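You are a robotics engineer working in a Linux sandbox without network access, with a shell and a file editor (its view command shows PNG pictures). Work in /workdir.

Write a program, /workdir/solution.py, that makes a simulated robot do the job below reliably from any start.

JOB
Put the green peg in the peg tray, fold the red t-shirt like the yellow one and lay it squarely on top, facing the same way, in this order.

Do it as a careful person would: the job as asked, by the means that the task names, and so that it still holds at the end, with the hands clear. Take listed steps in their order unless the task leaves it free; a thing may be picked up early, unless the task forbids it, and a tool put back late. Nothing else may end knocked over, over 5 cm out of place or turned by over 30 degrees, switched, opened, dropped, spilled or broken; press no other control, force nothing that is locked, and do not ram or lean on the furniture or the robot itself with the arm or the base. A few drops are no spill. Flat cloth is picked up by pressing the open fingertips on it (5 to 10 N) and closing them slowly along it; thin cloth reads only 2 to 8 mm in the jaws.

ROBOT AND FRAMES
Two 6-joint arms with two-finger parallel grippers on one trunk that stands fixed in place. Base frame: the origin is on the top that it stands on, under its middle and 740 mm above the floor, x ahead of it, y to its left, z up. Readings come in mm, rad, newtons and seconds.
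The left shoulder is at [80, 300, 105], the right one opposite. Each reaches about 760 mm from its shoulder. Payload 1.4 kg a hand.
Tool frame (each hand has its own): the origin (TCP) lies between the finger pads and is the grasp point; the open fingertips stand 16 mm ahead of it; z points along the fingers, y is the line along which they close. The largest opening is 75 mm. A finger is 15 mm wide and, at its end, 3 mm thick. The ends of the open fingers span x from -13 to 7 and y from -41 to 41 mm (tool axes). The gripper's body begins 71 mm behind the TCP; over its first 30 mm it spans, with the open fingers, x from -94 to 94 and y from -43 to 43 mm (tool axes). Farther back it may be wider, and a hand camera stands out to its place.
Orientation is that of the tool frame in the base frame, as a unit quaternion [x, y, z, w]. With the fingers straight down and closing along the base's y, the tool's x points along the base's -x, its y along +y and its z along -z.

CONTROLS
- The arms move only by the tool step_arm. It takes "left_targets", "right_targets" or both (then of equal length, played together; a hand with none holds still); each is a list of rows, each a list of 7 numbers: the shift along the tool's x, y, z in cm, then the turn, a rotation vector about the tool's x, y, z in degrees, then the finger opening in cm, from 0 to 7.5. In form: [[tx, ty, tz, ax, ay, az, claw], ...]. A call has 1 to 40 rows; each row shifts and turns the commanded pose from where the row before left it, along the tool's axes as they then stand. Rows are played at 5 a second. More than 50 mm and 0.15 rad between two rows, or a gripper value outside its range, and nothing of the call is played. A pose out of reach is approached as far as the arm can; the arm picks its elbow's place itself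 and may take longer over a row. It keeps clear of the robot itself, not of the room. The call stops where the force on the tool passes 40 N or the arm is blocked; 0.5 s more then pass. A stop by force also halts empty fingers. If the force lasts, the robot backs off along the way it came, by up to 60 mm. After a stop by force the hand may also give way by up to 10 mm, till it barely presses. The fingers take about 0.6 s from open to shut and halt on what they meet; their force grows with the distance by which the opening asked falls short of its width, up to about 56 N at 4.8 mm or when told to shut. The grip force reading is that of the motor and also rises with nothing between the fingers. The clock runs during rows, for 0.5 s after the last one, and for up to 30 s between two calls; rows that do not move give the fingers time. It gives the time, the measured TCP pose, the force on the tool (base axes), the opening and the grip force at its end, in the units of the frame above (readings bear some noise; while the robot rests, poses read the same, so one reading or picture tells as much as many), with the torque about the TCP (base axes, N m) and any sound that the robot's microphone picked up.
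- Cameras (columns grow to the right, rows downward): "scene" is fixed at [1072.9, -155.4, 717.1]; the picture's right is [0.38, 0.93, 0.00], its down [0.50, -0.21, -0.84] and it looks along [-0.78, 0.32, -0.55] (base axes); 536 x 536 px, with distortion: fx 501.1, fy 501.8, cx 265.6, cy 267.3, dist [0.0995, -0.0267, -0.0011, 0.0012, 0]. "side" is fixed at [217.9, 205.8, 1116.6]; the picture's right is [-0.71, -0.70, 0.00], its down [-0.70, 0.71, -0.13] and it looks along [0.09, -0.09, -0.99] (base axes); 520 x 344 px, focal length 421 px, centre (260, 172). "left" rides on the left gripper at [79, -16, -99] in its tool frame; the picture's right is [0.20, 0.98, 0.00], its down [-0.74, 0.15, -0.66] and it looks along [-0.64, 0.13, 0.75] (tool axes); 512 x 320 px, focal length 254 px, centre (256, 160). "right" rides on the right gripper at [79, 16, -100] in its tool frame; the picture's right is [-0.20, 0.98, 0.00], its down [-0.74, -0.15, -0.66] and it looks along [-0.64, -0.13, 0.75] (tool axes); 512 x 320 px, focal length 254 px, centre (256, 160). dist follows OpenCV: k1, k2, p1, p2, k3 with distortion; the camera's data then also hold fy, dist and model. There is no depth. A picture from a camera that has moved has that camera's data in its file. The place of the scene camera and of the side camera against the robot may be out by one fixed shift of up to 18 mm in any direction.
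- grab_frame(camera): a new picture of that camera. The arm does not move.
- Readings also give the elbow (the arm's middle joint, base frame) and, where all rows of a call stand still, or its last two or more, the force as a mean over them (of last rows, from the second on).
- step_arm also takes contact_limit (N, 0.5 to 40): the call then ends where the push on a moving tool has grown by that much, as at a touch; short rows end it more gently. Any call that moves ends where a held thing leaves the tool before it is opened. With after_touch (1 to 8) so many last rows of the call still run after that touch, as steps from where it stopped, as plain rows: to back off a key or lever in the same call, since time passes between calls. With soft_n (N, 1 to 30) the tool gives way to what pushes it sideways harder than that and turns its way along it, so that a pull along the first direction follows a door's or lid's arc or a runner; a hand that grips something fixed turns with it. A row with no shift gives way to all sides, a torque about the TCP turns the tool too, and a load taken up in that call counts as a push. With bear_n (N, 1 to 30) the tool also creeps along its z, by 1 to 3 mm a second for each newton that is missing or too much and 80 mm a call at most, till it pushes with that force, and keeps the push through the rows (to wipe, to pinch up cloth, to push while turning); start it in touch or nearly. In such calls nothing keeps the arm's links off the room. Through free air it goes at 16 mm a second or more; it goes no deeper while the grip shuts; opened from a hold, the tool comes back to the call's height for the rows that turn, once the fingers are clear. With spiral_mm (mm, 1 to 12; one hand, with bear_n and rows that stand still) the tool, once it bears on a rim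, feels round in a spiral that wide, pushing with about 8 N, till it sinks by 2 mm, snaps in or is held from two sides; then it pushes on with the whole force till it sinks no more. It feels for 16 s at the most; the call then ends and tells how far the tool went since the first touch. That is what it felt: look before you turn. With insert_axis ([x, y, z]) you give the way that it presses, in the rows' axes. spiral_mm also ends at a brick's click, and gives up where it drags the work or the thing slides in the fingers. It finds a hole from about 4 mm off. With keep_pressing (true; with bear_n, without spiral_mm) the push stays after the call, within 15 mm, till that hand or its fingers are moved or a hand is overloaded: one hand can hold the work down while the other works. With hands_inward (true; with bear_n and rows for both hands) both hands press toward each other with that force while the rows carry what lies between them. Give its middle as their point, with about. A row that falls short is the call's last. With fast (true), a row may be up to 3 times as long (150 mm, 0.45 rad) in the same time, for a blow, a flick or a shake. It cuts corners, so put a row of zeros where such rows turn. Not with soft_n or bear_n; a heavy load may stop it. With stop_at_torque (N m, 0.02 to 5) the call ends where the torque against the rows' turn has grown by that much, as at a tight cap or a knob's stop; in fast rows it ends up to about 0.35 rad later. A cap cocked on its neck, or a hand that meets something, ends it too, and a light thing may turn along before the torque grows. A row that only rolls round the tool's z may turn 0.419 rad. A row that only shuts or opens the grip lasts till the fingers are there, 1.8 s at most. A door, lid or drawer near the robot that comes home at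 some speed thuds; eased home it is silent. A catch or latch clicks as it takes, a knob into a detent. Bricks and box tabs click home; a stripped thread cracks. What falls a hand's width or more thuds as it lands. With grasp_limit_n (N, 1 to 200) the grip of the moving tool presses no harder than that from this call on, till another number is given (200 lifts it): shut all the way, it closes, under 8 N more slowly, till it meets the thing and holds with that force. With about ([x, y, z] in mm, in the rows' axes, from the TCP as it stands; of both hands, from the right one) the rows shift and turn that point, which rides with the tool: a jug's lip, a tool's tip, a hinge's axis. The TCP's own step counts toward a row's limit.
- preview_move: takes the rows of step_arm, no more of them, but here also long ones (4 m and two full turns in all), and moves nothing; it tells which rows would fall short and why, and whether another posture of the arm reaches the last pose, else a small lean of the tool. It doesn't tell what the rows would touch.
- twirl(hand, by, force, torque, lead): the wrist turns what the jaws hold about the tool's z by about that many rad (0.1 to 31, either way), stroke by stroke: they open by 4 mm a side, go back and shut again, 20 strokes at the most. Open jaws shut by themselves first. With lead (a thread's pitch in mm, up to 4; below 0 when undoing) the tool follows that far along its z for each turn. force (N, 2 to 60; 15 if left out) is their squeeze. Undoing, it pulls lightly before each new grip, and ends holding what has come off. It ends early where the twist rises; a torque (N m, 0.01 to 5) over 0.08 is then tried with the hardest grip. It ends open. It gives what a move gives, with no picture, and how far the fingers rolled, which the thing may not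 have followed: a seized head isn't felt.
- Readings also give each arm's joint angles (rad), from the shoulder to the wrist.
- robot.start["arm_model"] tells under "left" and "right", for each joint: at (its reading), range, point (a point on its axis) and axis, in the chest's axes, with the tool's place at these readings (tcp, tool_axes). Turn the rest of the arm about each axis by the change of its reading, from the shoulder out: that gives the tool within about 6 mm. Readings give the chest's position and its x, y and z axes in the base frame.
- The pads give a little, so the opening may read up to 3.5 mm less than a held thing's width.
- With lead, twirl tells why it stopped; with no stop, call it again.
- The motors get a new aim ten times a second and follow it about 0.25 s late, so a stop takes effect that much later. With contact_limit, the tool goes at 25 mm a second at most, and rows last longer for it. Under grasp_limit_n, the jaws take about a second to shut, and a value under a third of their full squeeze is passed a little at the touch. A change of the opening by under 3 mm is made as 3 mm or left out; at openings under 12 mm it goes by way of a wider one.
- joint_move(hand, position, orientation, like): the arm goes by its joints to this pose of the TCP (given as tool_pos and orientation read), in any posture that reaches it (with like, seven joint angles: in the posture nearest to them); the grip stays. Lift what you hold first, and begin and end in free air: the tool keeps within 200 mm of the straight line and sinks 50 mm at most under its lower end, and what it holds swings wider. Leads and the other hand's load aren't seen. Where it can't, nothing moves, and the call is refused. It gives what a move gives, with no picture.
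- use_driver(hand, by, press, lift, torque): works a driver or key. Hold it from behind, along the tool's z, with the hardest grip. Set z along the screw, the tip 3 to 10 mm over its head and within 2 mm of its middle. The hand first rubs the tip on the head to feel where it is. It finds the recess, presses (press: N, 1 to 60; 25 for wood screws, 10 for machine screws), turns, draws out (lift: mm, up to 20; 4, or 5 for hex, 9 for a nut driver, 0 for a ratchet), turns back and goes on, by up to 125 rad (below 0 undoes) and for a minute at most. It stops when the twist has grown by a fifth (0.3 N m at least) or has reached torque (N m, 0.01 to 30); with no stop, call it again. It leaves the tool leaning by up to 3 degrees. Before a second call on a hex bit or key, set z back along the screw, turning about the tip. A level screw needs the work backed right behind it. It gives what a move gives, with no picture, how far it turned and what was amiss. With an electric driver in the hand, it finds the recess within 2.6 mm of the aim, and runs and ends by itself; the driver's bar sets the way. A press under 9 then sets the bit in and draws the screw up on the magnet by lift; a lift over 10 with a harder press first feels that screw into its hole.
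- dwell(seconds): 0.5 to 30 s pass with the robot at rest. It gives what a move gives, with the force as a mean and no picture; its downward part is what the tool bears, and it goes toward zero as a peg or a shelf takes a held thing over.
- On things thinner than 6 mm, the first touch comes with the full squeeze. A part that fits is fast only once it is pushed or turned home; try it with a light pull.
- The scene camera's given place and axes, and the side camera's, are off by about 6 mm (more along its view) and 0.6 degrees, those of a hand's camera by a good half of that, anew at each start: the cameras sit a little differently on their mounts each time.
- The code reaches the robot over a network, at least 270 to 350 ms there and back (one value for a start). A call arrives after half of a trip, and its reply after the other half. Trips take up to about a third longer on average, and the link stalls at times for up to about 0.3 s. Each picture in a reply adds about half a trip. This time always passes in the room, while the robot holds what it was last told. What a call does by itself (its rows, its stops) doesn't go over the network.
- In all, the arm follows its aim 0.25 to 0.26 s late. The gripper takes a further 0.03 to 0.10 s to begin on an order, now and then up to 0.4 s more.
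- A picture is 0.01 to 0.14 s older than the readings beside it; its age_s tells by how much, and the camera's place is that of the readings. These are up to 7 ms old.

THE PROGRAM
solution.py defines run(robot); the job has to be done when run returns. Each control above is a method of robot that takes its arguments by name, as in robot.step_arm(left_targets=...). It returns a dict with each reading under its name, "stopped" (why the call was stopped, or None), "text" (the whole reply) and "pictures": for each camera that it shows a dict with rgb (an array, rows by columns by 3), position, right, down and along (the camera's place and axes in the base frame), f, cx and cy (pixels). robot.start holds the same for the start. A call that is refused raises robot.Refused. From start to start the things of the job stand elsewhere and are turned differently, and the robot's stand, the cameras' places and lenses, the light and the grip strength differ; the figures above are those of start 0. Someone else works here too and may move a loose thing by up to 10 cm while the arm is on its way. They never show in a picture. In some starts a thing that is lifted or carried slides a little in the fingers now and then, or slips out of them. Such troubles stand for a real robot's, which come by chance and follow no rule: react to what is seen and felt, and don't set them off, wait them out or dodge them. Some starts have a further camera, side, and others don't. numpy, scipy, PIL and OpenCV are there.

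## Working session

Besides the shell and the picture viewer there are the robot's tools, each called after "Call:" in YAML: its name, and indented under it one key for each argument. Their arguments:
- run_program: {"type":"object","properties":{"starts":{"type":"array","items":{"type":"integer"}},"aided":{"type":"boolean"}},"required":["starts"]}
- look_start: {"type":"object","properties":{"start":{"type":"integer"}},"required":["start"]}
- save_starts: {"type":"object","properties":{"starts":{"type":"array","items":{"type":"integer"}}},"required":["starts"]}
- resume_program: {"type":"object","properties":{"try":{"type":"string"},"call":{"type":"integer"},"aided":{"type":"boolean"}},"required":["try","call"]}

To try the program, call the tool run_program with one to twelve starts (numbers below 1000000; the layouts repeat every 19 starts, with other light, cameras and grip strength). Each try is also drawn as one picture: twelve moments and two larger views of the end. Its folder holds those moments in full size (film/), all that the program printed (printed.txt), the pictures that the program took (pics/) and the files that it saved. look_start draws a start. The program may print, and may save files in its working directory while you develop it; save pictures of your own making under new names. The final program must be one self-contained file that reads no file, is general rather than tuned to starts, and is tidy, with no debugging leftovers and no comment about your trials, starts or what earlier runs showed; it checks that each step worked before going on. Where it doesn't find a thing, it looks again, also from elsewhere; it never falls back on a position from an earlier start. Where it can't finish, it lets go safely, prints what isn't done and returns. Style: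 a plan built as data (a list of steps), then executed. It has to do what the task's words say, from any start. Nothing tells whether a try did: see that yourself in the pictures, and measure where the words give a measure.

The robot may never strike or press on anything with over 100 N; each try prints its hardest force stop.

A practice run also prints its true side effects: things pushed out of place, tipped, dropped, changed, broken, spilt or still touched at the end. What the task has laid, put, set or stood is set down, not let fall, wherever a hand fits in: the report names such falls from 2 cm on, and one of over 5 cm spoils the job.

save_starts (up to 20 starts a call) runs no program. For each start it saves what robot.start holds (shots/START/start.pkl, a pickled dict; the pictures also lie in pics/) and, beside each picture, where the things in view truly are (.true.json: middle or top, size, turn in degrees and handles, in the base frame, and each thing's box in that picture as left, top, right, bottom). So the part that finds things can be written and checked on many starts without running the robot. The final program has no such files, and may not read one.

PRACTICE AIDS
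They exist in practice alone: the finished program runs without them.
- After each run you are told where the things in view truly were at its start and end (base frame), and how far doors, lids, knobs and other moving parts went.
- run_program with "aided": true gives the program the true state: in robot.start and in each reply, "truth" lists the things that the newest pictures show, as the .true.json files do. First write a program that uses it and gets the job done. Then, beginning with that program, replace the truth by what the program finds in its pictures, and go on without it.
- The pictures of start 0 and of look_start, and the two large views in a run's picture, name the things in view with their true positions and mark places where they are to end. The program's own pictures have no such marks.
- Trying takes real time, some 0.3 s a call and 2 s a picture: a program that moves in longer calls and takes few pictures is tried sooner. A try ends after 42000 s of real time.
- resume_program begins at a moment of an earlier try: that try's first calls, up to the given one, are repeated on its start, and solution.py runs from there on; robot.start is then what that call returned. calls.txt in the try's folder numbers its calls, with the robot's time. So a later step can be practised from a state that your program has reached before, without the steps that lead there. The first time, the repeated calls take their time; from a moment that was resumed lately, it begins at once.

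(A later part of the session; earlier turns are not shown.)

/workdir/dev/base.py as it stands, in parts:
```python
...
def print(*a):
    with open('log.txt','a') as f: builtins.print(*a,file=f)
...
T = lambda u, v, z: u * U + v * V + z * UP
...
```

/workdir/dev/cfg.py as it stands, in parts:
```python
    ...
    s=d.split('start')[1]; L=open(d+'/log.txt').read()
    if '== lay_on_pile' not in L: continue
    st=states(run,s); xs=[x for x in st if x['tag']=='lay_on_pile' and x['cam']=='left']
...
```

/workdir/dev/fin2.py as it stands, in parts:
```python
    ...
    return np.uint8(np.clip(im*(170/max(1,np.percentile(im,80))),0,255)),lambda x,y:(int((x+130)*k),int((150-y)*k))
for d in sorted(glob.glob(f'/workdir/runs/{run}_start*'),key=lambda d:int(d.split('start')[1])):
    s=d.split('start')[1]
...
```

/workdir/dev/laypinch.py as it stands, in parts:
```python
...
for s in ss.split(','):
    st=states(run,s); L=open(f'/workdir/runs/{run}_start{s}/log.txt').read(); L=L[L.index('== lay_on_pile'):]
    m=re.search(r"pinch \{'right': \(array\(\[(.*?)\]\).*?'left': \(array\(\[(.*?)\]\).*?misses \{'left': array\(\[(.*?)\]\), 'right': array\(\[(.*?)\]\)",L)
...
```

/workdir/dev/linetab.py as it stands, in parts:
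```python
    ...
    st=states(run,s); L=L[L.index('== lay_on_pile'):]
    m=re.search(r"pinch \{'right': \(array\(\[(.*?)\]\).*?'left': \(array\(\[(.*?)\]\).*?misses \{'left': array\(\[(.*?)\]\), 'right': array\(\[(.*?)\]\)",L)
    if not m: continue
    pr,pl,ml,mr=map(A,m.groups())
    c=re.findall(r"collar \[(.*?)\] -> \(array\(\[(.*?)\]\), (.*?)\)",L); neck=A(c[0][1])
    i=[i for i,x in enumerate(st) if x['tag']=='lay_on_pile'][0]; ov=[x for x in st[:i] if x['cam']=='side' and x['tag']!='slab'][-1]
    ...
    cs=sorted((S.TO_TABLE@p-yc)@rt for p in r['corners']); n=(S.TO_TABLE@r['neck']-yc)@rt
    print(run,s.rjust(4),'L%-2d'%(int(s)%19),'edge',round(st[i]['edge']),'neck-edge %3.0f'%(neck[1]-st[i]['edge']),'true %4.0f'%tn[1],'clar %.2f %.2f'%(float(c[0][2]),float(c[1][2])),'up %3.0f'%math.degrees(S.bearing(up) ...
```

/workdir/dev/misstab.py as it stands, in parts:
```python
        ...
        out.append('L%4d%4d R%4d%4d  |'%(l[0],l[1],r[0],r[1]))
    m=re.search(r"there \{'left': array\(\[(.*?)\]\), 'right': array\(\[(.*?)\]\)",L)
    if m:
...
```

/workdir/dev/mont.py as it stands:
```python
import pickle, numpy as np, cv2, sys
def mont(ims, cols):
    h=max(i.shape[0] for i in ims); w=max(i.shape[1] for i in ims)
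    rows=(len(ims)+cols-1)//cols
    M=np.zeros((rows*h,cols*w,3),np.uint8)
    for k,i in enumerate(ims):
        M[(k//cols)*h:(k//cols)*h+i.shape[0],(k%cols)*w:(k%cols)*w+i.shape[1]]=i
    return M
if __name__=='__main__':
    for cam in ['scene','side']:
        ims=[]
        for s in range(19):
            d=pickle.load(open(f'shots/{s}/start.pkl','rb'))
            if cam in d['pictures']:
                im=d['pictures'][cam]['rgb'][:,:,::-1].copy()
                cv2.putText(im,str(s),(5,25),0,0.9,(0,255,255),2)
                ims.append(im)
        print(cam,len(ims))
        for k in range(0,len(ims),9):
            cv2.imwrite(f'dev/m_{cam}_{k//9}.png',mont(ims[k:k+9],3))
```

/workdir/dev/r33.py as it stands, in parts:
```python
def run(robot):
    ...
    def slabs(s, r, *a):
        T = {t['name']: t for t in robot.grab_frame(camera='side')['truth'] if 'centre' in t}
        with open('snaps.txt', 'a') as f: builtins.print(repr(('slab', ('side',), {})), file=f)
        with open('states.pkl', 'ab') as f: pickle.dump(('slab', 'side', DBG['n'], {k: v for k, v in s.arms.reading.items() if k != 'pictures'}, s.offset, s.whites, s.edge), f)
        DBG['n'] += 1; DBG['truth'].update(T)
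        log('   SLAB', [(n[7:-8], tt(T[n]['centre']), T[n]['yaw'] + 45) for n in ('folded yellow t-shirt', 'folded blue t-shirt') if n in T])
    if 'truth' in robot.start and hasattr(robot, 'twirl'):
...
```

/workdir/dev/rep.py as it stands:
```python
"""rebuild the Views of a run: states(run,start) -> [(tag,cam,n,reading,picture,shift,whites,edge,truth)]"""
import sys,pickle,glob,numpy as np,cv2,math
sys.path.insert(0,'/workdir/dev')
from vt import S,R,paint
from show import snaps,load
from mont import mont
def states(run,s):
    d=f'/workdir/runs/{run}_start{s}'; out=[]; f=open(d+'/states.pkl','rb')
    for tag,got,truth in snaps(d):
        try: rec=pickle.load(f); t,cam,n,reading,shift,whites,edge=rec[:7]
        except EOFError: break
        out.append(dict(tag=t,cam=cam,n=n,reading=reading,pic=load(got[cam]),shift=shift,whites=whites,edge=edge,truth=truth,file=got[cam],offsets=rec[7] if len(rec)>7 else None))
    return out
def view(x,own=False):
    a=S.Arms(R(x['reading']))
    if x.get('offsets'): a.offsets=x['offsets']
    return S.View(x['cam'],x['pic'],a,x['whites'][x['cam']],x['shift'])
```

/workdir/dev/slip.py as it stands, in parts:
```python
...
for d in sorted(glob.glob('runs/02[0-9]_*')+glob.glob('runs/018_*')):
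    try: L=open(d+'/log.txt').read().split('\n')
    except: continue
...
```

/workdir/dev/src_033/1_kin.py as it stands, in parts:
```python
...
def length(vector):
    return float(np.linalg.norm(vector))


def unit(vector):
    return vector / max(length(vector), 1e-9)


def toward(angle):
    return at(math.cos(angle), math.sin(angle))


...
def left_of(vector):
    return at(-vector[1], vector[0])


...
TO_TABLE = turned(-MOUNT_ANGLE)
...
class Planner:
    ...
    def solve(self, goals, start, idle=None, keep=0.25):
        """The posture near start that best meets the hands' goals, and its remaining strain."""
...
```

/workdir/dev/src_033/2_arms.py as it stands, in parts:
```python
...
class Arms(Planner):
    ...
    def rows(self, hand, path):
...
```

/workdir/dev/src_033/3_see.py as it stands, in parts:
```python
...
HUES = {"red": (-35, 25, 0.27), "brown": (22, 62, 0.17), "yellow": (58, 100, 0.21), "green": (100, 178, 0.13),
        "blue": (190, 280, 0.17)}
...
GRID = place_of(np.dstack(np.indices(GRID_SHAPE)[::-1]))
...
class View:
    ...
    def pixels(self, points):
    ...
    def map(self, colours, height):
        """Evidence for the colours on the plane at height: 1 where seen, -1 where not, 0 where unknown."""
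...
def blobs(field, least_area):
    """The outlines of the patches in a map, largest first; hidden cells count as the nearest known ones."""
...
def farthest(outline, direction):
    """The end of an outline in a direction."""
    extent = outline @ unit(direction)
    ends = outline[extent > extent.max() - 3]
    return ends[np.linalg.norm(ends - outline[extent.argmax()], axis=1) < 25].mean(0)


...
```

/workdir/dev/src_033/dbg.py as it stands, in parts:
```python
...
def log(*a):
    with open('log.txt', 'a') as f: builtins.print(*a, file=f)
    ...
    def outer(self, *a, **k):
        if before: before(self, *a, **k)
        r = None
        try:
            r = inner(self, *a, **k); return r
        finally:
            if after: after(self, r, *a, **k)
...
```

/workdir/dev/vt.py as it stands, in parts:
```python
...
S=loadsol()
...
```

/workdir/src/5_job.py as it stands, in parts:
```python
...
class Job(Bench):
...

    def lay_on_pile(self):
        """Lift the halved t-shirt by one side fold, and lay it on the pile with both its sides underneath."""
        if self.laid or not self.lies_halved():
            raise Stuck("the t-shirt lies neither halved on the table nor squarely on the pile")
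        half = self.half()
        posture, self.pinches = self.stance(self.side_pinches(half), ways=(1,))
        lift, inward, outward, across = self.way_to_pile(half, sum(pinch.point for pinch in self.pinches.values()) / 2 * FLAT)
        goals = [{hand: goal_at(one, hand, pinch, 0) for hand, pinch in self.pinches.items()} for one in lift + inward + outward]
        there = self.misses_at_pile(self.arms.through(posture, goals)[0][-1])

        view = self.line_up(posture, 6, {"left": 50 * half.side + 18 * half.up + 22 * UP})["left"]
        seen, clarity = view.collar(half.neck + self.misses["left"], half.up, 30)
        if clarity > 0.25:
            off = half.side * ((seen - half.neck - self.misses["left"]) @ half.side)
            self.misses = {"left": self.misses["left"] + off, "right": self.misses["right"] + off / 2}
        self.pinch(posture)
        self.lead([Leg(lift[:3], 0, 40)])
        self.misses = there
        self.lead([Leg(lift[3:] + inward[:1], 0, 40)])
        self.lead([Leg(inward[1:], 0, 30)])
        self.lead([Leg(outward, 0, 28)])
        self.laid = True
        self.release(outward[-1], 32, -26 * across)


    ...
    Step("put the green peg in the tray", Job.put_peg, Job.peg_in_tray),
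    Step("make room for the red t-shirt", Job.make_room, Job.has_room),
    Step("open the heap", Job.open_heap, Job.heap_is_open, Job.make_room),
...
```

View /workdir/dev/o.png

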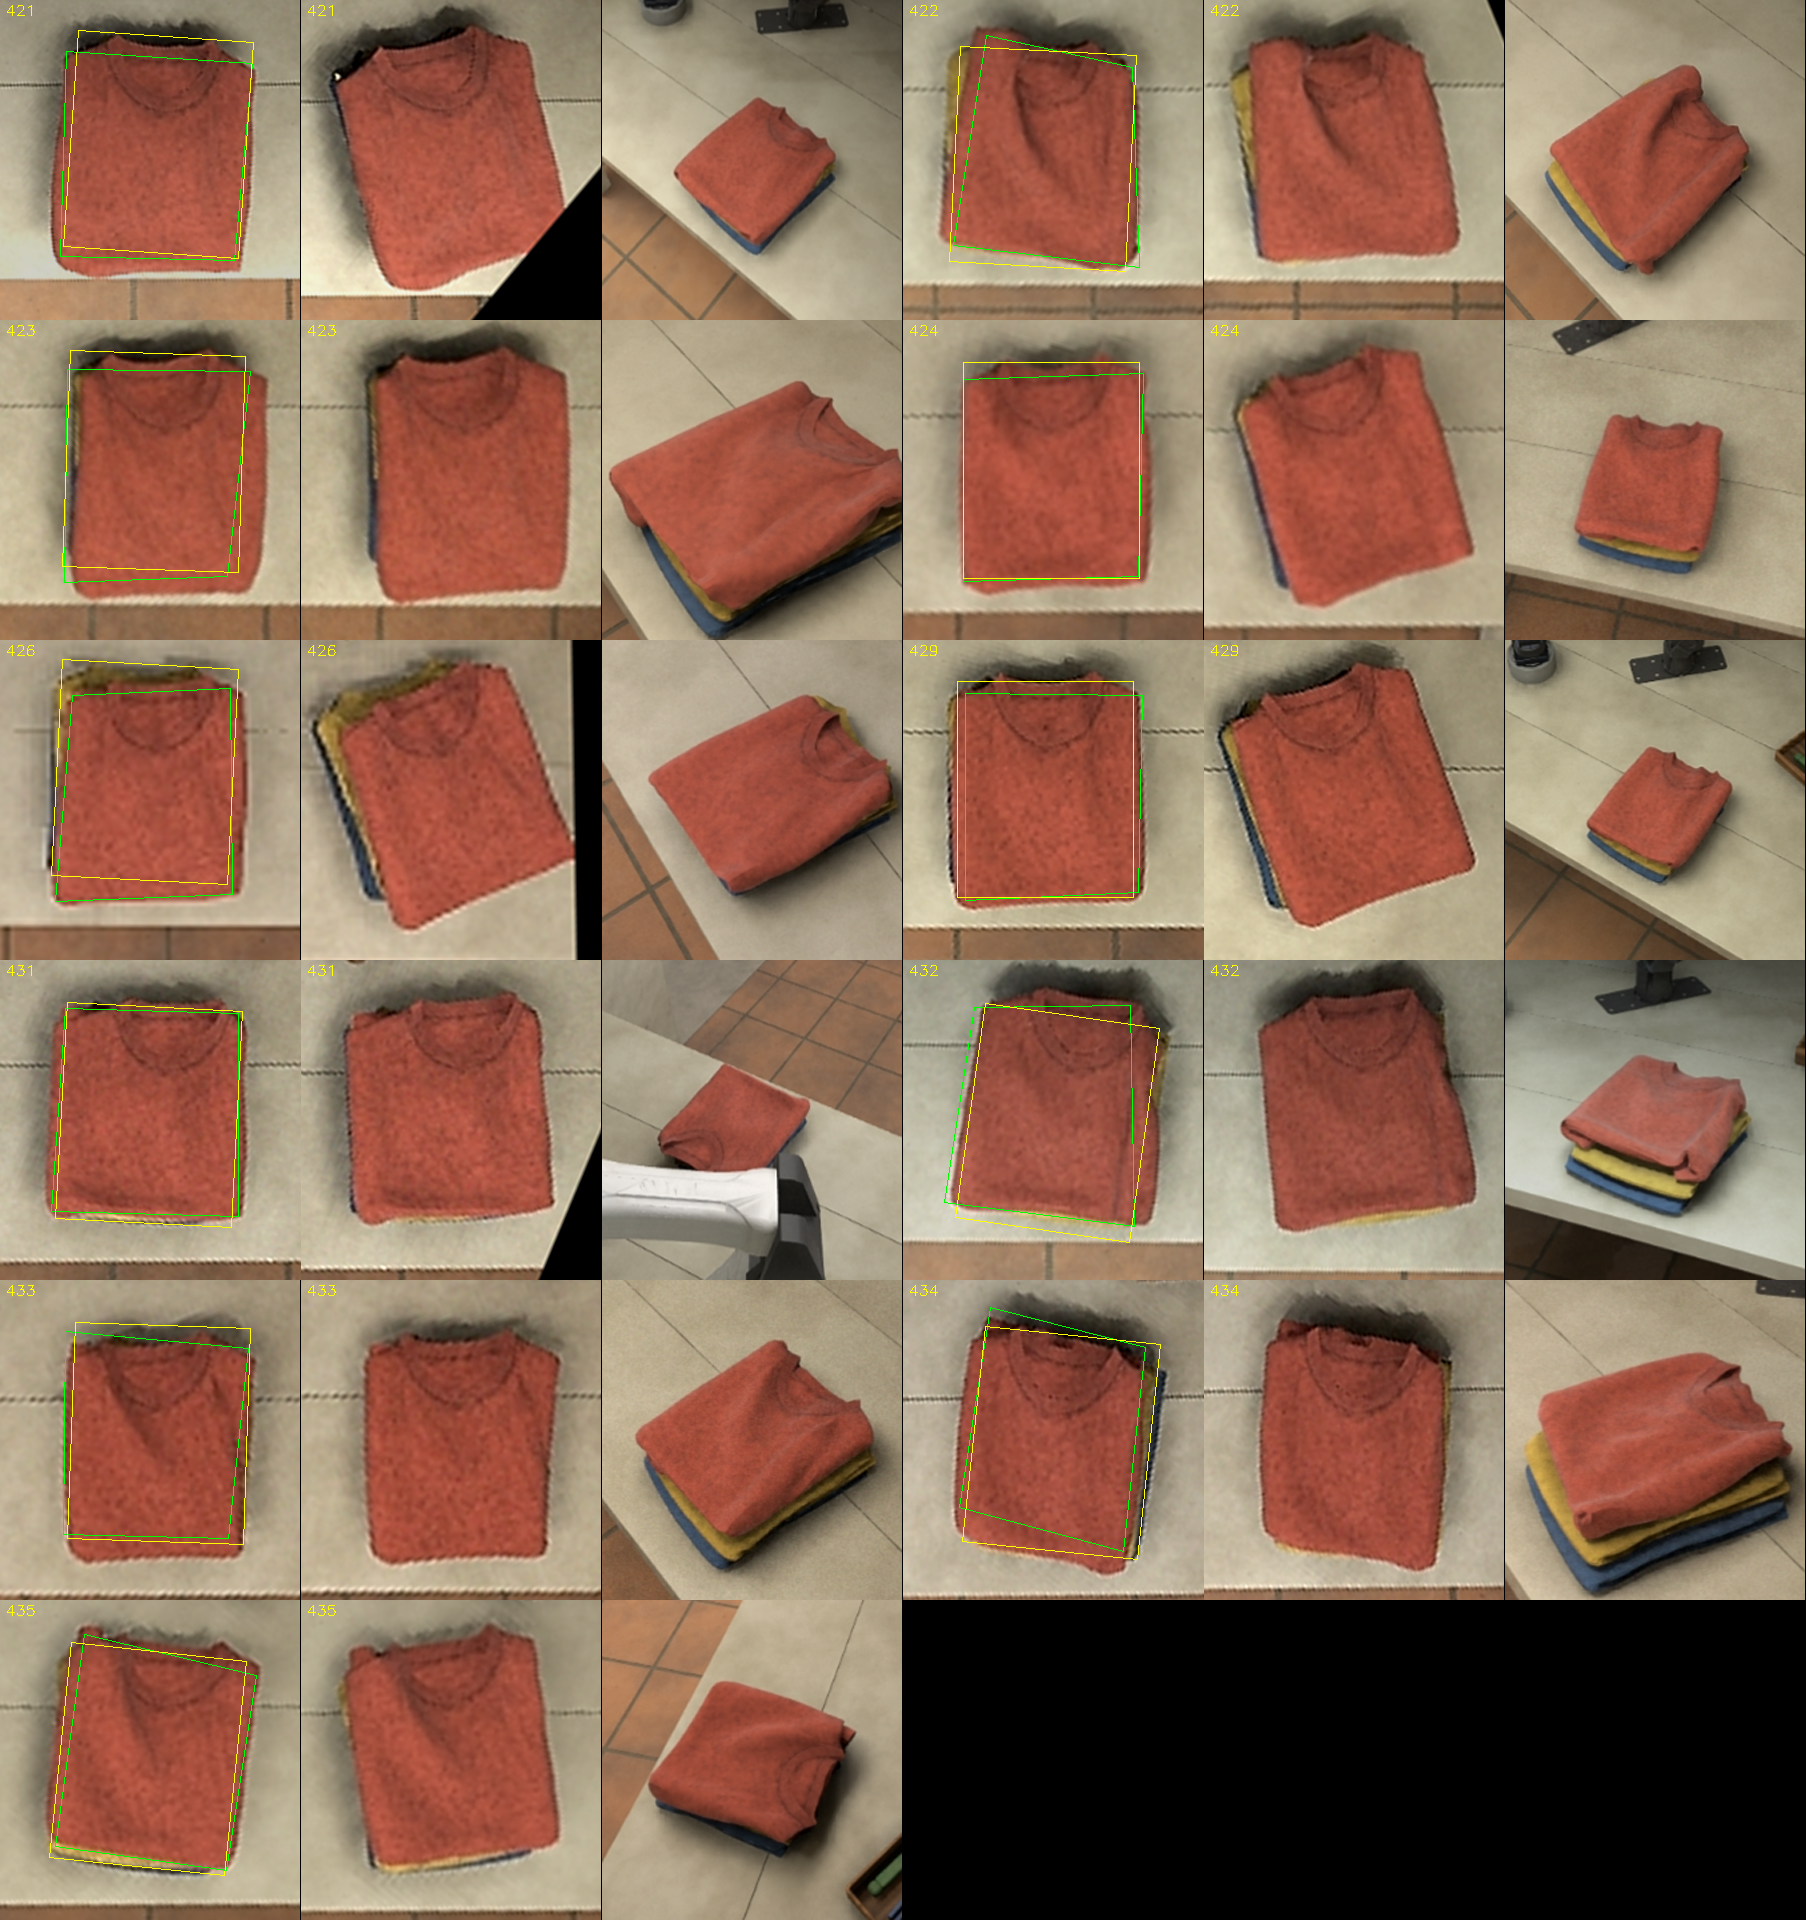

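```bash
cd /workdir; cat > dev/along.py <<'EOF'
import sys,re; sys.path.insert(0,'/workdir/dev')
from rep import *
A=lambda g:np.array([float(x) for x in g.replace(',',' ').split()]); rows=[]
for run in sys.argv[1:]:
  for d in glob.glob(f'/workdir/runs/{run}_start*'):
    s=d.split('start')[1]; L0=open(d+'/log.txt').read()
    if 'RELEASE' not in L0: continue
    st=states(run,s); k=L0.index('== lay_on_pile'); L=L0[k:]
    pr,pl,ml,mr=map(A,re.search(r"pinch \{'right': \(array\(\[(.*?)\]\).*?'left': \(array\(\[(.*?)\]\).*?misses \{'left': array\(\[(.*?)\]\), 'right': array\(\[(.*?)\]\)",L).groups())
    tl,tr=map(A,re.search(r"there \{'left': array\(\[(.*?)\]\), 'right': array\(\[(.*?)\]\)",L).groups())
    rl,rr=map(A,re.search(r"RELEASE \{'left': \[(.*?)\], 'right': \[(.*?)\]",L).groups()); dp=re.search(r"pinched \[(.*?)\] deeper \[(.*?)\]",L).groups()
    pc=A(re.findall(r"pile \[(.*?)\] (\d+)",L0[:k])[-1][0]); pa=int(re.findall(r"pile \[(.*?)\] (\d+)",L0[:k])[-1][1])
    neck=A(re.findall(r"collar \[(.*?)\] -> \(array\(\[(.*?)\]\), (.*?)\)",L)[0][1]); up=S.unit(pl-pr)
    i=[i for i,x in enumerate(st) if x['tag']=='lay_on_pile'][0]; T0=st[i-1]['truth']; r0=T0['red t-shirt']; c0=sorted([S.TO_TABLE@p for p in r0['corners']],key=lambda p:p[0])[:2]
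    lay=[x for x in st if x['cam']=='side' and x['tag']=='lay_on_pile'][-1]; T=lay['truth']; r=T['red t-shirt']; y=T['folded yellow t-shirt']; yc=S.TO_TABLE@y['centre']; u=S.toward(math.radians(y['yaw']+45)); rt=-S.left_of(u)
    q=[((S.TO_TABLE@p-yc)@rt,(S.TO_TABLE@p-yc)@u) for p in r['corners']]; q.sort(key=lambda p:math.atan2(p[1],p[0])); q=np.array(q)
    w=np.degrees(st[i]['offsets']['left'][3:]),np.degrees(st[i]['offsets']['right'][3:])
    f=lambda v:' '.join('%3.0f'%x for x in v)
    rows.append((int(s)%19,f"L{int(s)%19:<2} {s:>3}{'s' if st[i-1]['cam']=='scene' or 'scene' in L0[:60].split('[')[1][:8] else ' '} pinchmiss L{f(ml[:2])} R{f(mr[:2])} there L{f(tl)} R{f(tr)} rel v {rl[1]:3.0f} {rr[1]:3.0f} pile-true {f((pc-yc)[:2])} {pa-y['yaw']-45:+2.0f} len {(neck-pr)@up+22:3.0f} dp {dp[1]:6} | LL {q[0,1]:4.0f} LR {q[1,1]:4.0f} UR {q[2,1]:4.0f} UL {q[3,1]:4.0f} neck {(S.TO_TABLE@r['neck']-yc)@u:4.0f} top {r['top_z']:.0f}"))
for _,l in sorted(rows): print(l)
EOF
python3 dev/along.py 026 033
```

```text
Traceback (most recent call last):
  File "/workdir/dev/along.py", line 19, in <module>
    rows.append((int(s)%19,f"L{int(s)%19:<2} {s:>3}{'s' if st[i-1]['cam']=='scene' or 'scene' in L0[:60].split('[')[1][:8] else ' '} pinchmiss L{f(ml[:2])} R{f(mr[:2])} there L{f(tl)} R{f(tr)} rel v {rl[1]:3.0f} {rr[1]:3.0f} pile-true {f((pc-yc)[:2])} {pa-y['yaw']-45:+2.0f} len {(neck-pr)@up+22:3.0f} dp {dp[1]:6} | LL {q[0,1]:4.0f} LR {q[1,1]:4.0f} UR {q[2,1]:4.0f} UL {q[3,1]:4.0f} neck {(S.TO_TABLE@r['neck']-yc)@u:4.0f} top {r['top_z']:.0f}"))
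                                                                                                 ~~~~~~~~~~~~~~~~~~^^^
IndexError: list index out of range
```

```bash
cd /workdir; sed -i "s/ or 'scene' in L0\[:60\].split('\[')\[1\]\[:8\]/ or run=='033' and int(s)>431/" dev/along.py; python3 dev/along.py 026 033
```

```text
L0  247  pinchmiss L -6  -1 R  5  11 there L -4   8  -2 R -6   4   1 rel v  40 -78 pile-true   8  -2 +4 len 213 dp 0, 0   | LL -100 LR  -98 UR  111 UL  106 neck  118 top 76
L1  248  pinchmiss L -1  -1 R 12   4 there L -6   4  -1 R  6 -12   0 rel v  45 -78 pile-true   3  -3 +2 len 213 dp 0, 0   | LL -125 LR -101 UR   96 UL   90 neck   98 top 76
L3  250  pinchmiss L  8   4 R  8  16 there L -2   6  -2 R  4 -12   2 rel v  41 -84 pile-true  -3  -7 +1 len 217 dp 0, 0   | LL -113 LR -108 UR   96 UL   93 neck  108 top 76
L3  421  pinchmiss L  3   7 R  9  12 there L -2   4  -2 R  2 -12   2 rel v  42 -77 pile-true  -2  -2 +2 len 213 dp 0, 0   | LL -119 LR -110 UR   88 UL   87 neck  102 top 80
L4  251  pinchmiss L -8   4 R 12   7 there L -4   4   1 R 12 -14   2 rel v  41 -72 pile-true  -4   7 +4 len 211 dp 0, 0   | LL -109 LR -101 UR   99 UL   93 neck  107 top 73
L4  422  pinchmiss L -0   2 R 19  -3 there L -4   6   2 R 14  -6   1 rel v  40 -85 pile-true  -8  10 +2 len 219 dp 0, 0   | LL  -92 LR -104 UR   96 UL  120 neck  102 top 87
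L5  252  pinchmiss L -4   3 R -1   6 there L -6   0  -3 R  4 -12   3 rel v  47 -72 pile-true  16  -5 +4 len 207 dp 0, 0   | LL -110 LR  -92 UR  118 UL  103 neck   97 top 79
L5  271  pinchmiss L  4  -3 R -2  15 there L  0  18  -5 R -2 -16  -3 rel v  35 -75 pile-true  20  -7 +2 len 221 dp 0, 0   | LL -107 LR -108 UR  108 UL   88 neck  114 top 70
L5  423  pinchmiss L  1   5 R -2  14 there L -2   4  -3 R -8 -14   2 rel v  40 -79 pile-true  15  -4 +3 len 219 dp 0, 0   | LL -124 LR -112 UR   94 UL   89 neck  103 top 77
L6  253  pinchmiss L -2   5 R 10   5 there L  0  -4  -2 R  8 -20  -1 rel v  41 -85 pile-true  -0  -1 +3 len 223 dp 0, 0   | LL -126 LR -115 UR  104 UL   72 neck   98 top 78
L6  424  pinchmiss L  1   3 R  9   3 there L -4   0  -2 R  2 -20   0 rel v  47 -80 pile-true   4  -2 +3 len 217 dp 0, 0   | LL -111 LR -107 UR   96 UL   91 neck  102 top 77
L7  254  pinchmiss L -6  13 R  1  17 there L-10   0  -2 R -8  -2   3 rel v  39 -76 pile-true  -8  -7 +0 len 219 dp 0, 0   | LL  -96 LR -114 UR   94 UL  111 neck  106 top 80
L8  255  pinchmiss L  1  -8 R -1   4 there L -4   6  -1 R -2 -14   2 rel v  30 -91 pile-true   0   3 +2 len 249 dp 0, 0   | LL -127 LR -126 UR   76 UL   82 neck   86 top 83
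L8  426  pinchmiss L -1   9 R  3  15 there L -2   8  -1 R -4 -12   2 rel v  25 -90 pile-true   3   0 +3 len 253 dp 0, 0   | LL -134 LR -117 UR   89 UL   73 neck   86 top 77
L9  256  pinchmiss L -0 -10 R 10   4 there L -6   8   2 R  4 -20   2 rel v  45 -80 pile-true  -8  14 +3 len 215 dp 0, 0   | LL -109 LR -105 UR  101 UL  102 neck  106 top 81
L11 258  pinchmiss L  4  -4 R 13   5 there L  6   0  -1 R  2 -16  -1 rel v  39 -81 pile-true  -8  -1 +3 len 221 dp 0, 0   | LL -113 LR -112 UR   96 UL   87 neck  102 top 80
L11 429  pinchmiss L -2   6 R 22   5 there L -4   0  -1 R 10 -12   1 rel v  44 -74 pile-true  -3   3 +3 len 217 dp 0, 0   | LL -111 LR -103 UR   94 UL   95 neck  103 top 83
L13 431  pinchmiss L  1  11 R  5  14 there L -2   6  -2 R -6 -10   3 rel v  48 -68 pile-true   0   2 +3 len 205 dp 0, 0   | LL -102 LR  -97 UR  106 UL  102 neck  110 top 76
L14 432s pinchmiss L-26 -13 R 14 -17 there L-16   8  -2 R -4  -8  -0 rel v  26 -62 pile-true   7  -4 +3 len 209 dp 0, 15  | LL  -95 LR  -92 UR  126 UL  103 neck  121 top 81
L15 433s pinchmiss L  3 -10 R  5  14 there L -8  10  -1 R-10   0   0 rel v  48 -71 pile-true  -1   0 +2 len 207 dp 0, 0   | LL -104 LR -102 UR   88 UL   99 neck  100 top 77
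L16 263  pinchmiss L  4   4 R -0  17 there L  0   8  -2 R-10   4   2 rel v  40 -78 pile-true  -7   3 +1 len 219 dp 0, 0   | LL -107 LR -114 UR   89 UL  101 neck  104 top 71
L16 434s pinchmiss L -7  11 R -1   2 there L-14  10  -2 R-22  -6   3 rel v  31 -71 pile-true  -1  -4 +0 len 227 dp 0, 0   | LL  -75 LR -101 UR  104 UL  128 neck  107 top 78
L17 435s pinchmiss L  2   7 R 15   2 there L -6   0   1 R  8 -22   1 rel v  50 -80 pile-true  -2   4 +1 len 211 dp 0, 0   | LL  -96 LR -102 UR   95 UL  118 neck  106 top 75
```

```bash
cd /workdir; grep "collar\|blind" runs/033_start426/log.txt runs/026_start255/log.txt runs/033_start434/log.txt | cut -c1-170; cat > dev/colv.py <<'EOF'
import sys,re; sys.path.insert(0,'/workdir/dev')
from rep import *
A=lambda g:np.array([float(x) for x in g.replace(',',' ').split()]); ims=[]
for a in sys.argv[1:]:
    run,s=a.split(':'); st=states(run,s); L=open(f'/workdir/runs/{run}_start{s}/log.txt').read(); L=L[L.index('== lay_on_pile'):]
    c=re.findall(r"collar \[(.*?)\] -> \(array\(\[(.*?)\]\), (.*?)\)",L); i=[i for i,x in enumerate(st) if x['tag']=='lay_on_pile'][0]
    x=[x for x in st[:i] if x['cam']=='side' and x['tag']!='slab'][-1]; v=view(x); n=A(c[0][1]); e=A(c[0][0])
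    Y,X=np.meshgrid(np.arange(e[1]+110,e[1]-110,-.6),np.arange(e[0]-130,e[0]+70,.6),indexing='ij')
    im=cv2.remap(v.picture['rgb'][:,:,::-1].copy(),v.pixels(np.dstack([X,Y,0*X+8])),None,cv2.INTER_CUBIC); im=np.uint8(np.clip(im*(200/np.percentile(im,80)),0,255))
    px=lambda p:(int((p[0]-e[0]+130)/.6),int((e[1]+110-p[1])/.6))
    cv2.drawMarker(im,px(n),(0,255,0),cv2.MARKER_CROSS,12,2); cv2.drawMarker(im,px(e),(255,0,0),cv2.MARKER_CROSS,12,2); cv2.drawMarker(im,px(S.TO_TABLE@x['truth']['red t-shirt']['neck']),(255,255,255),cv2.MARKER_CROSS,12,2)
    cv2.putText(im,s,(5,20),0,0.7,(0,255,255),2); ims.append(im)
cv2.imwrite('/workdir/dev/o.png',mont(ims,4))
EOF
python3 dev/colv.py 033:426 026:255 033:422 033:431
```

```text
runs/033_start426/log.txt:   blind side -1.08
runs/033_start426/log.txt:   blind scene -1.06
runs/033_start426/log.txt:   collar [ 312.8 -208.9    8. ] -> (array([ 346.7, -211.5,    8. ]), 0.4167492091655731)
runs/033_start426/log.txt:   collar [ 345.4 -204.1    8. ] -> (array([ 317.4, -201.6,    8. ]), 0.2590523660182953)
runs/026_start255/log.txt:   blind side -1.08
runs/026_start255/log.txt:   blind scene -1.045
runs/026_start255/log.txt:   collar [ 307.3 -214.5    8. ] -> (array([ 337.1, -205.7,    8. ]), 0.39660200476646423)
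runs/026_start255/log.txt:   collar [ 337.5 -197.5    8. ] -> (array([ 313.9, -214.1,    8. ]), 0.2944088876247406)
runs/033_start434/log.txt:   blind scene -1.043
runs/033_start434/log.txt:   collar [ 291.7 -230.3    8. ] -> (array([ 299.8, -238.2,    8. ]), 0.6453394889831543)
runs/033_start434/log.txt:   collar [ 292.7 -209.5    8. ] -> (array([ 283. , -227.6,    8. ]), 0.7064643502235413)
```

View /workdir/dev/o.png

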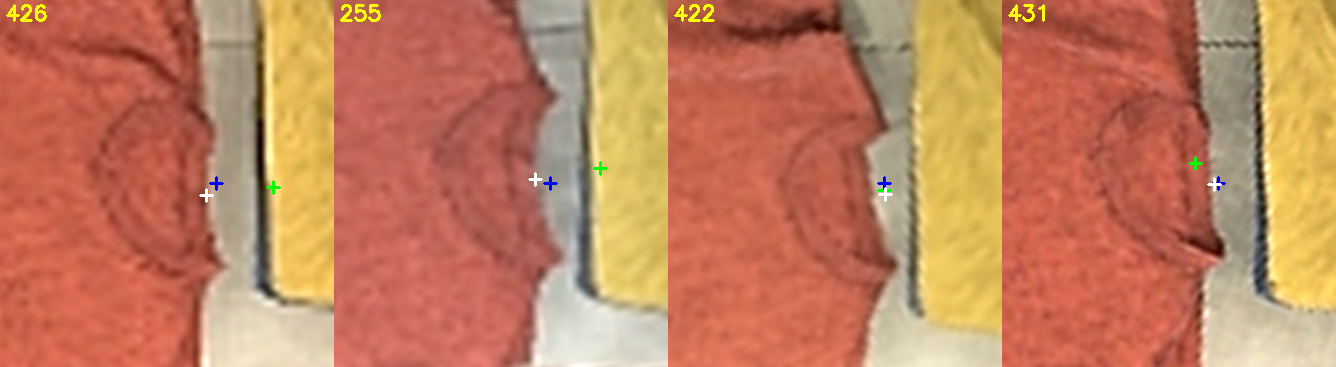

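```bash
cd /workdir; cat > dev/cues.py <<'EOF'
import sys,re; sys.path.insert(0,'/workdir/dev')
from rep import *
A=lambda g:np.array([float(x) for x in g.replace(',',' ').split()]); R_=[]
def collar(v,near,up,reach,depth):
    from scipy import ndimage
    angles=np.linspace(-1.3,1.3,60); steps=np.arange(-reach,reach+1,2.); deep=np.arange(-depth,depth+1,2.)
    arc=np.outer(-np.cos(angles),up)+np.outer(np.sin(angles),S.left_of(up)); centres=(near+deep[:,None,None]*up+steps[:,None]*S.left_of(up)).reshape(-1,3)
    distance=S.length(near-v.position); light=cv2.GaussianBlur(v.tones[...,2],(0,0),0.7*v.picture['f']/distance); red=np.float32(v.clear*(v.tones[...,0]-v.white[0]>S.HUES['red'][2]))
    ring=lambda im,r:ndimage.uniform_filter1d(cv2.remap(im,v.pixels(centres[:,None]+r*arc),None,cv2.INTER_LINEAR),5,axis=1)
    def seam(r):
        fl=np.array([[ring(light,r+g+s)-ring(light,r+g) for g in (-2,0,2)] for s in (-5,5)]); return (np.clip((fl.min(0)-0.3*np.ptp(fl,axis=0)).max(0)/0.05,-0.3,1)*ring(red,r+6)).mean(1)
    sc=0.6*seam(57)+0.4*seam(40) if distance<500 else seam(57); sc=ndimage.gaussian_filter(sc.reshape(len(deep),-1),0.7).ravel(); b=(sc-0.1*((centres-near)**2).sum(1)/reach**2).argmax(); return centres[b],sc[b]
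for run in sys.argv[1:]:
  for d in sorted(glob.glob(f'/workdir/runs/{run}_start*')):
    s=d.split('start')[1]; L0=open(d+'/log.txt').read()
    if 'RELEASE' not in L0 or s=='432': continue
    st=states(run,s); k=L0.index('== lay_on_pile'); L=L0[k:]
    pr,pl,ml,mr=map(A,re.search(r"pinch \{'right': \(array\(\[(.*?)\]\).*?'left': \(array\(\[(.*?)\]\).*?misses \{'left': array\(\[(.*?)\]\), 'right': array\(\[(.*?)\]\)",L).groups())
    m0=A(re.search(r"miss left \[.*?\] -> \[(.*?)\]",L)[1]); up=S.unit(pl-pr); side=S.left_of(up); c=re.findall(r"collar \[(.*?)\] -> \(array\(\[(.*?)\]\), (.*?)\)",L)
    i=[i for i,x in enumerate(st) if x['tag']=='lay_on_pile'][0]; cam='scene' if run=='033' and int(s)>431 else 'side'
    x=[x for x in st[:i] if x['cam']==cam and x['tag']!='slab'][-1]; v=view(x); e=A(c[0][0]); det,cl=collar(v,e,up,36,14)
    hv=view([y for y in st[i:] if y['cam']=='left'][-1]); hd,hc=collar(hv,det+m0,up,30,14)
    f=np.where(S.GRID[...,1]<x['edge'],np.float32(-1),v.map(['red'],8)); o=S.blobs(f,8000)[0]; tip=S.farthest(o[abs((o-e)@side+48)<28],up-0.25*side)
    hf=hv.map(['red'],8); P=S.GRID[hf>0]-m0; P=P[(abs((P-e)@side+48)<28)&((P-e)@up<30)]; ht=S.farthest(P,up-0.25*side) if len(P) else tip
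    lay=[x for x in st if x['cam']=='side' and x['tag']=='lay_on_pile'][-1]; T=lay['truth']; r=T['red t-shirt']; y=T['folded yellow t-shirt']; u=S.toward(math.radians(y['yaw']+45)); rt=-S.left_of(u)
    cs=sorted((S.TO_TABLE@p)@rt for p in r['corners']); n=(S.TO_TABLE@r['neck'])@rt; P0=pl+ml-m0; D=lambda p:(p-P0)@side
    ls=sorted((S.TO_TABLE@p)@u for p in r['corners']); fold=pr-22*up
    row=[np.mean(cs[2:])-n,n-np.mean(cs),D(e),D(det),D(hd-m0),D(tip)+48,D(ht)+48,(S.TO_TABLE@r['neck'])@u-np.mean(ls[:2]),(det-fold)@up,(tip-fold)@up]; R_.append(row)
    print('L%-2d'%(int(s)%19),s,'fold1 %3.0f off %3.0f | exp %3.0f det %3.0f hand %3.0f tip %3.0f handtip %3.0f | length %3.0f det %3.0f tip %3.0f'%tuple(row),'%.2f %.2f'%(cl,hc))
R_=np.array(R_); np.set_printoptions(precision=2,suppress=True)
print('fold1-cue mean',(R_[:,:1]-R_[:,2:7]).mean(0),'sd',(R_[:,:1]-R_[:,2:7]).std(0),'raw',R_[:,0].std()); print('off+cue sd',(R_[:,1:2]+R_[:,2:7]).std(0),'raw',R_[:,1].std(),'mean',R_[:,1].mean(),'cue means',R_[:,2:7].mean(0))
print('length',R_[:,7].std(),(R_[:,7:8]-R_[:,8:]).std(0),R_[:,7:].mean(0))
X=np.c_[R_[:,2:7]-R_[:,2:7].mean(0)]; b=np.linalg.solve(X.T@X+150*np.eye(5),X.T@(R_[:,1]-R_[:,1].mean())); print('ridge',b,(R_[:,1]-X@b).std())
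EOF
python3 dev/cues.py 026 033
```

```text
L0  247 fold1  83 off   4 | exp  91 det  97 hand  87 tip  92 handtip  65 | length 216 det 213 tip 230 0.34 0.34
L1  248 fold1  99 off -16 | exp  95 det  95 hand  87 tip  90 handtip  79 | length 210 det 213 tip 224 0.59 0.59
L3  250 fold1  74 off  16 | exp  90 det  86 hand  76 tip  83 handtip  66 | length 218 det 217 tip 224 0.43 0.62
L4  251 fold1  74 off  17 | exp  83 det  79 hand  77 tip  74 handtip  73 | length 212 det 211 tip 221 0.65 0.68
L5  252 fold1  91 off -10 | exp  85 det  87 hand  83 tip  70 handtip  62 | length 198 det 207 tip 215 0.68 0.58
L6  253 fold1  70 off  17 | exp  87 det  81 hand  75 tip  75 handtip  64 | length 218 det 223 tip 227 0.22 0.60
L7  254 fold1  79 off   7 | exp  91 det  91 hand  87 tip  88 handtip  72 | length 211 det 219 tip 226 0.49 0.45
L8  255 fold1  84 off   1 | exp  95 det 103 hand  97 tip  98 handtip  77 | length 212 det 215 tip 220 0.26 0.34
L9  256 fold1  80 off   3 | exp  90 det  94 hand  82 tip  88 handtip  73 | length 213 det 215 tip 225 0.52 0.52
L11 258 fold1  87 off   5 | exp  91 det  99 hand  95 tip  92 handtip  77 | length 214 det 221 tip 229 0.34 0.38
L16 263 fold1  76 off  12 | exp  93 det  93 hand  87 tip  89 handtip  68 | length 215 det 219 tip 227 0.56 0.39
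L5  271 fold1  76 off  25 | exp  91 det  83 hand  73 tip  79 handtip  67 | length 221 det 221 tip 234 0.58 0.68
L3  421 fold1  83 off   8 | exp  94 det  88 hand  86 tip  83 handtip  72 | length 216 det 213 tip 221 0.82 0.49
L4  422 fold1  89 off  -5 | exp  91 det  87 hand  85 tip  85 handtip  75 | length 200 det 219 tip 219 0.47 0.38
L5  423 fold1  94 off  -8 | exp  89 det  87 hand  87 tip  85 handtip  64 | length 221 det 219 tip 229 0.55 0.40
L6  424 fold1  87 off   2 | exp  99 det  95 hand  85 tip  91 handtip  75 | length 211 det 217 tip 224 0.31 0.65
L8  426 fold1  77 off   7 | exp  87 det  91 hand  81 tip  79 handtip  62 | length 212 det 207 tip 216 0.29 0.39
L11 429 fold1  82 off   5 | exp  95 det  91 hand  87 tip  88 handtip  70 | length 210 det 217 tip 225 0.77 0.74
L13 431 fold1  68 off  22 | exp  73 det  85 hand  87 tip  80 handtip  51 | length 210 det 205 tip 219 0.48 0.37
L15 433 fold1  94 off  -7 | exp  87 det  89 hand  87 tip  90 handtip  88 | length 203 det 207 tip 219 0.65 0.56
L16 434 fold1  74 off   8 | exp 113 det 105 hand  87 tip  86 handtip  88 | length 196 det 227 tip 221 0.64 0.71
L17 435 fold1  83 off   4 | exp  79 det  83 hand  87 tip  63 handtip  56 | length 206 det 211 tip 218 0.57 0.52
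fold1-cue mean [-8.45 -8.45 -2.81 -2.09 11.77] sd [10.21  9.22  7.56  9.58  9.56] raw 8.048244289191102
off+cue sd [11.44 10.15  9.04 11.19 10.83] raw 10.260069888667633 mean 5.2848901579862995 cue means [90.41 90.41 84.77 84.05 70.19]
length 6.814176796796811 [8.01 4.8 ] [211.08 215.27 223.15]
ridge [ 0.09 -0.04 -0.65  0.11 -0.37] 8.607165866944866
```

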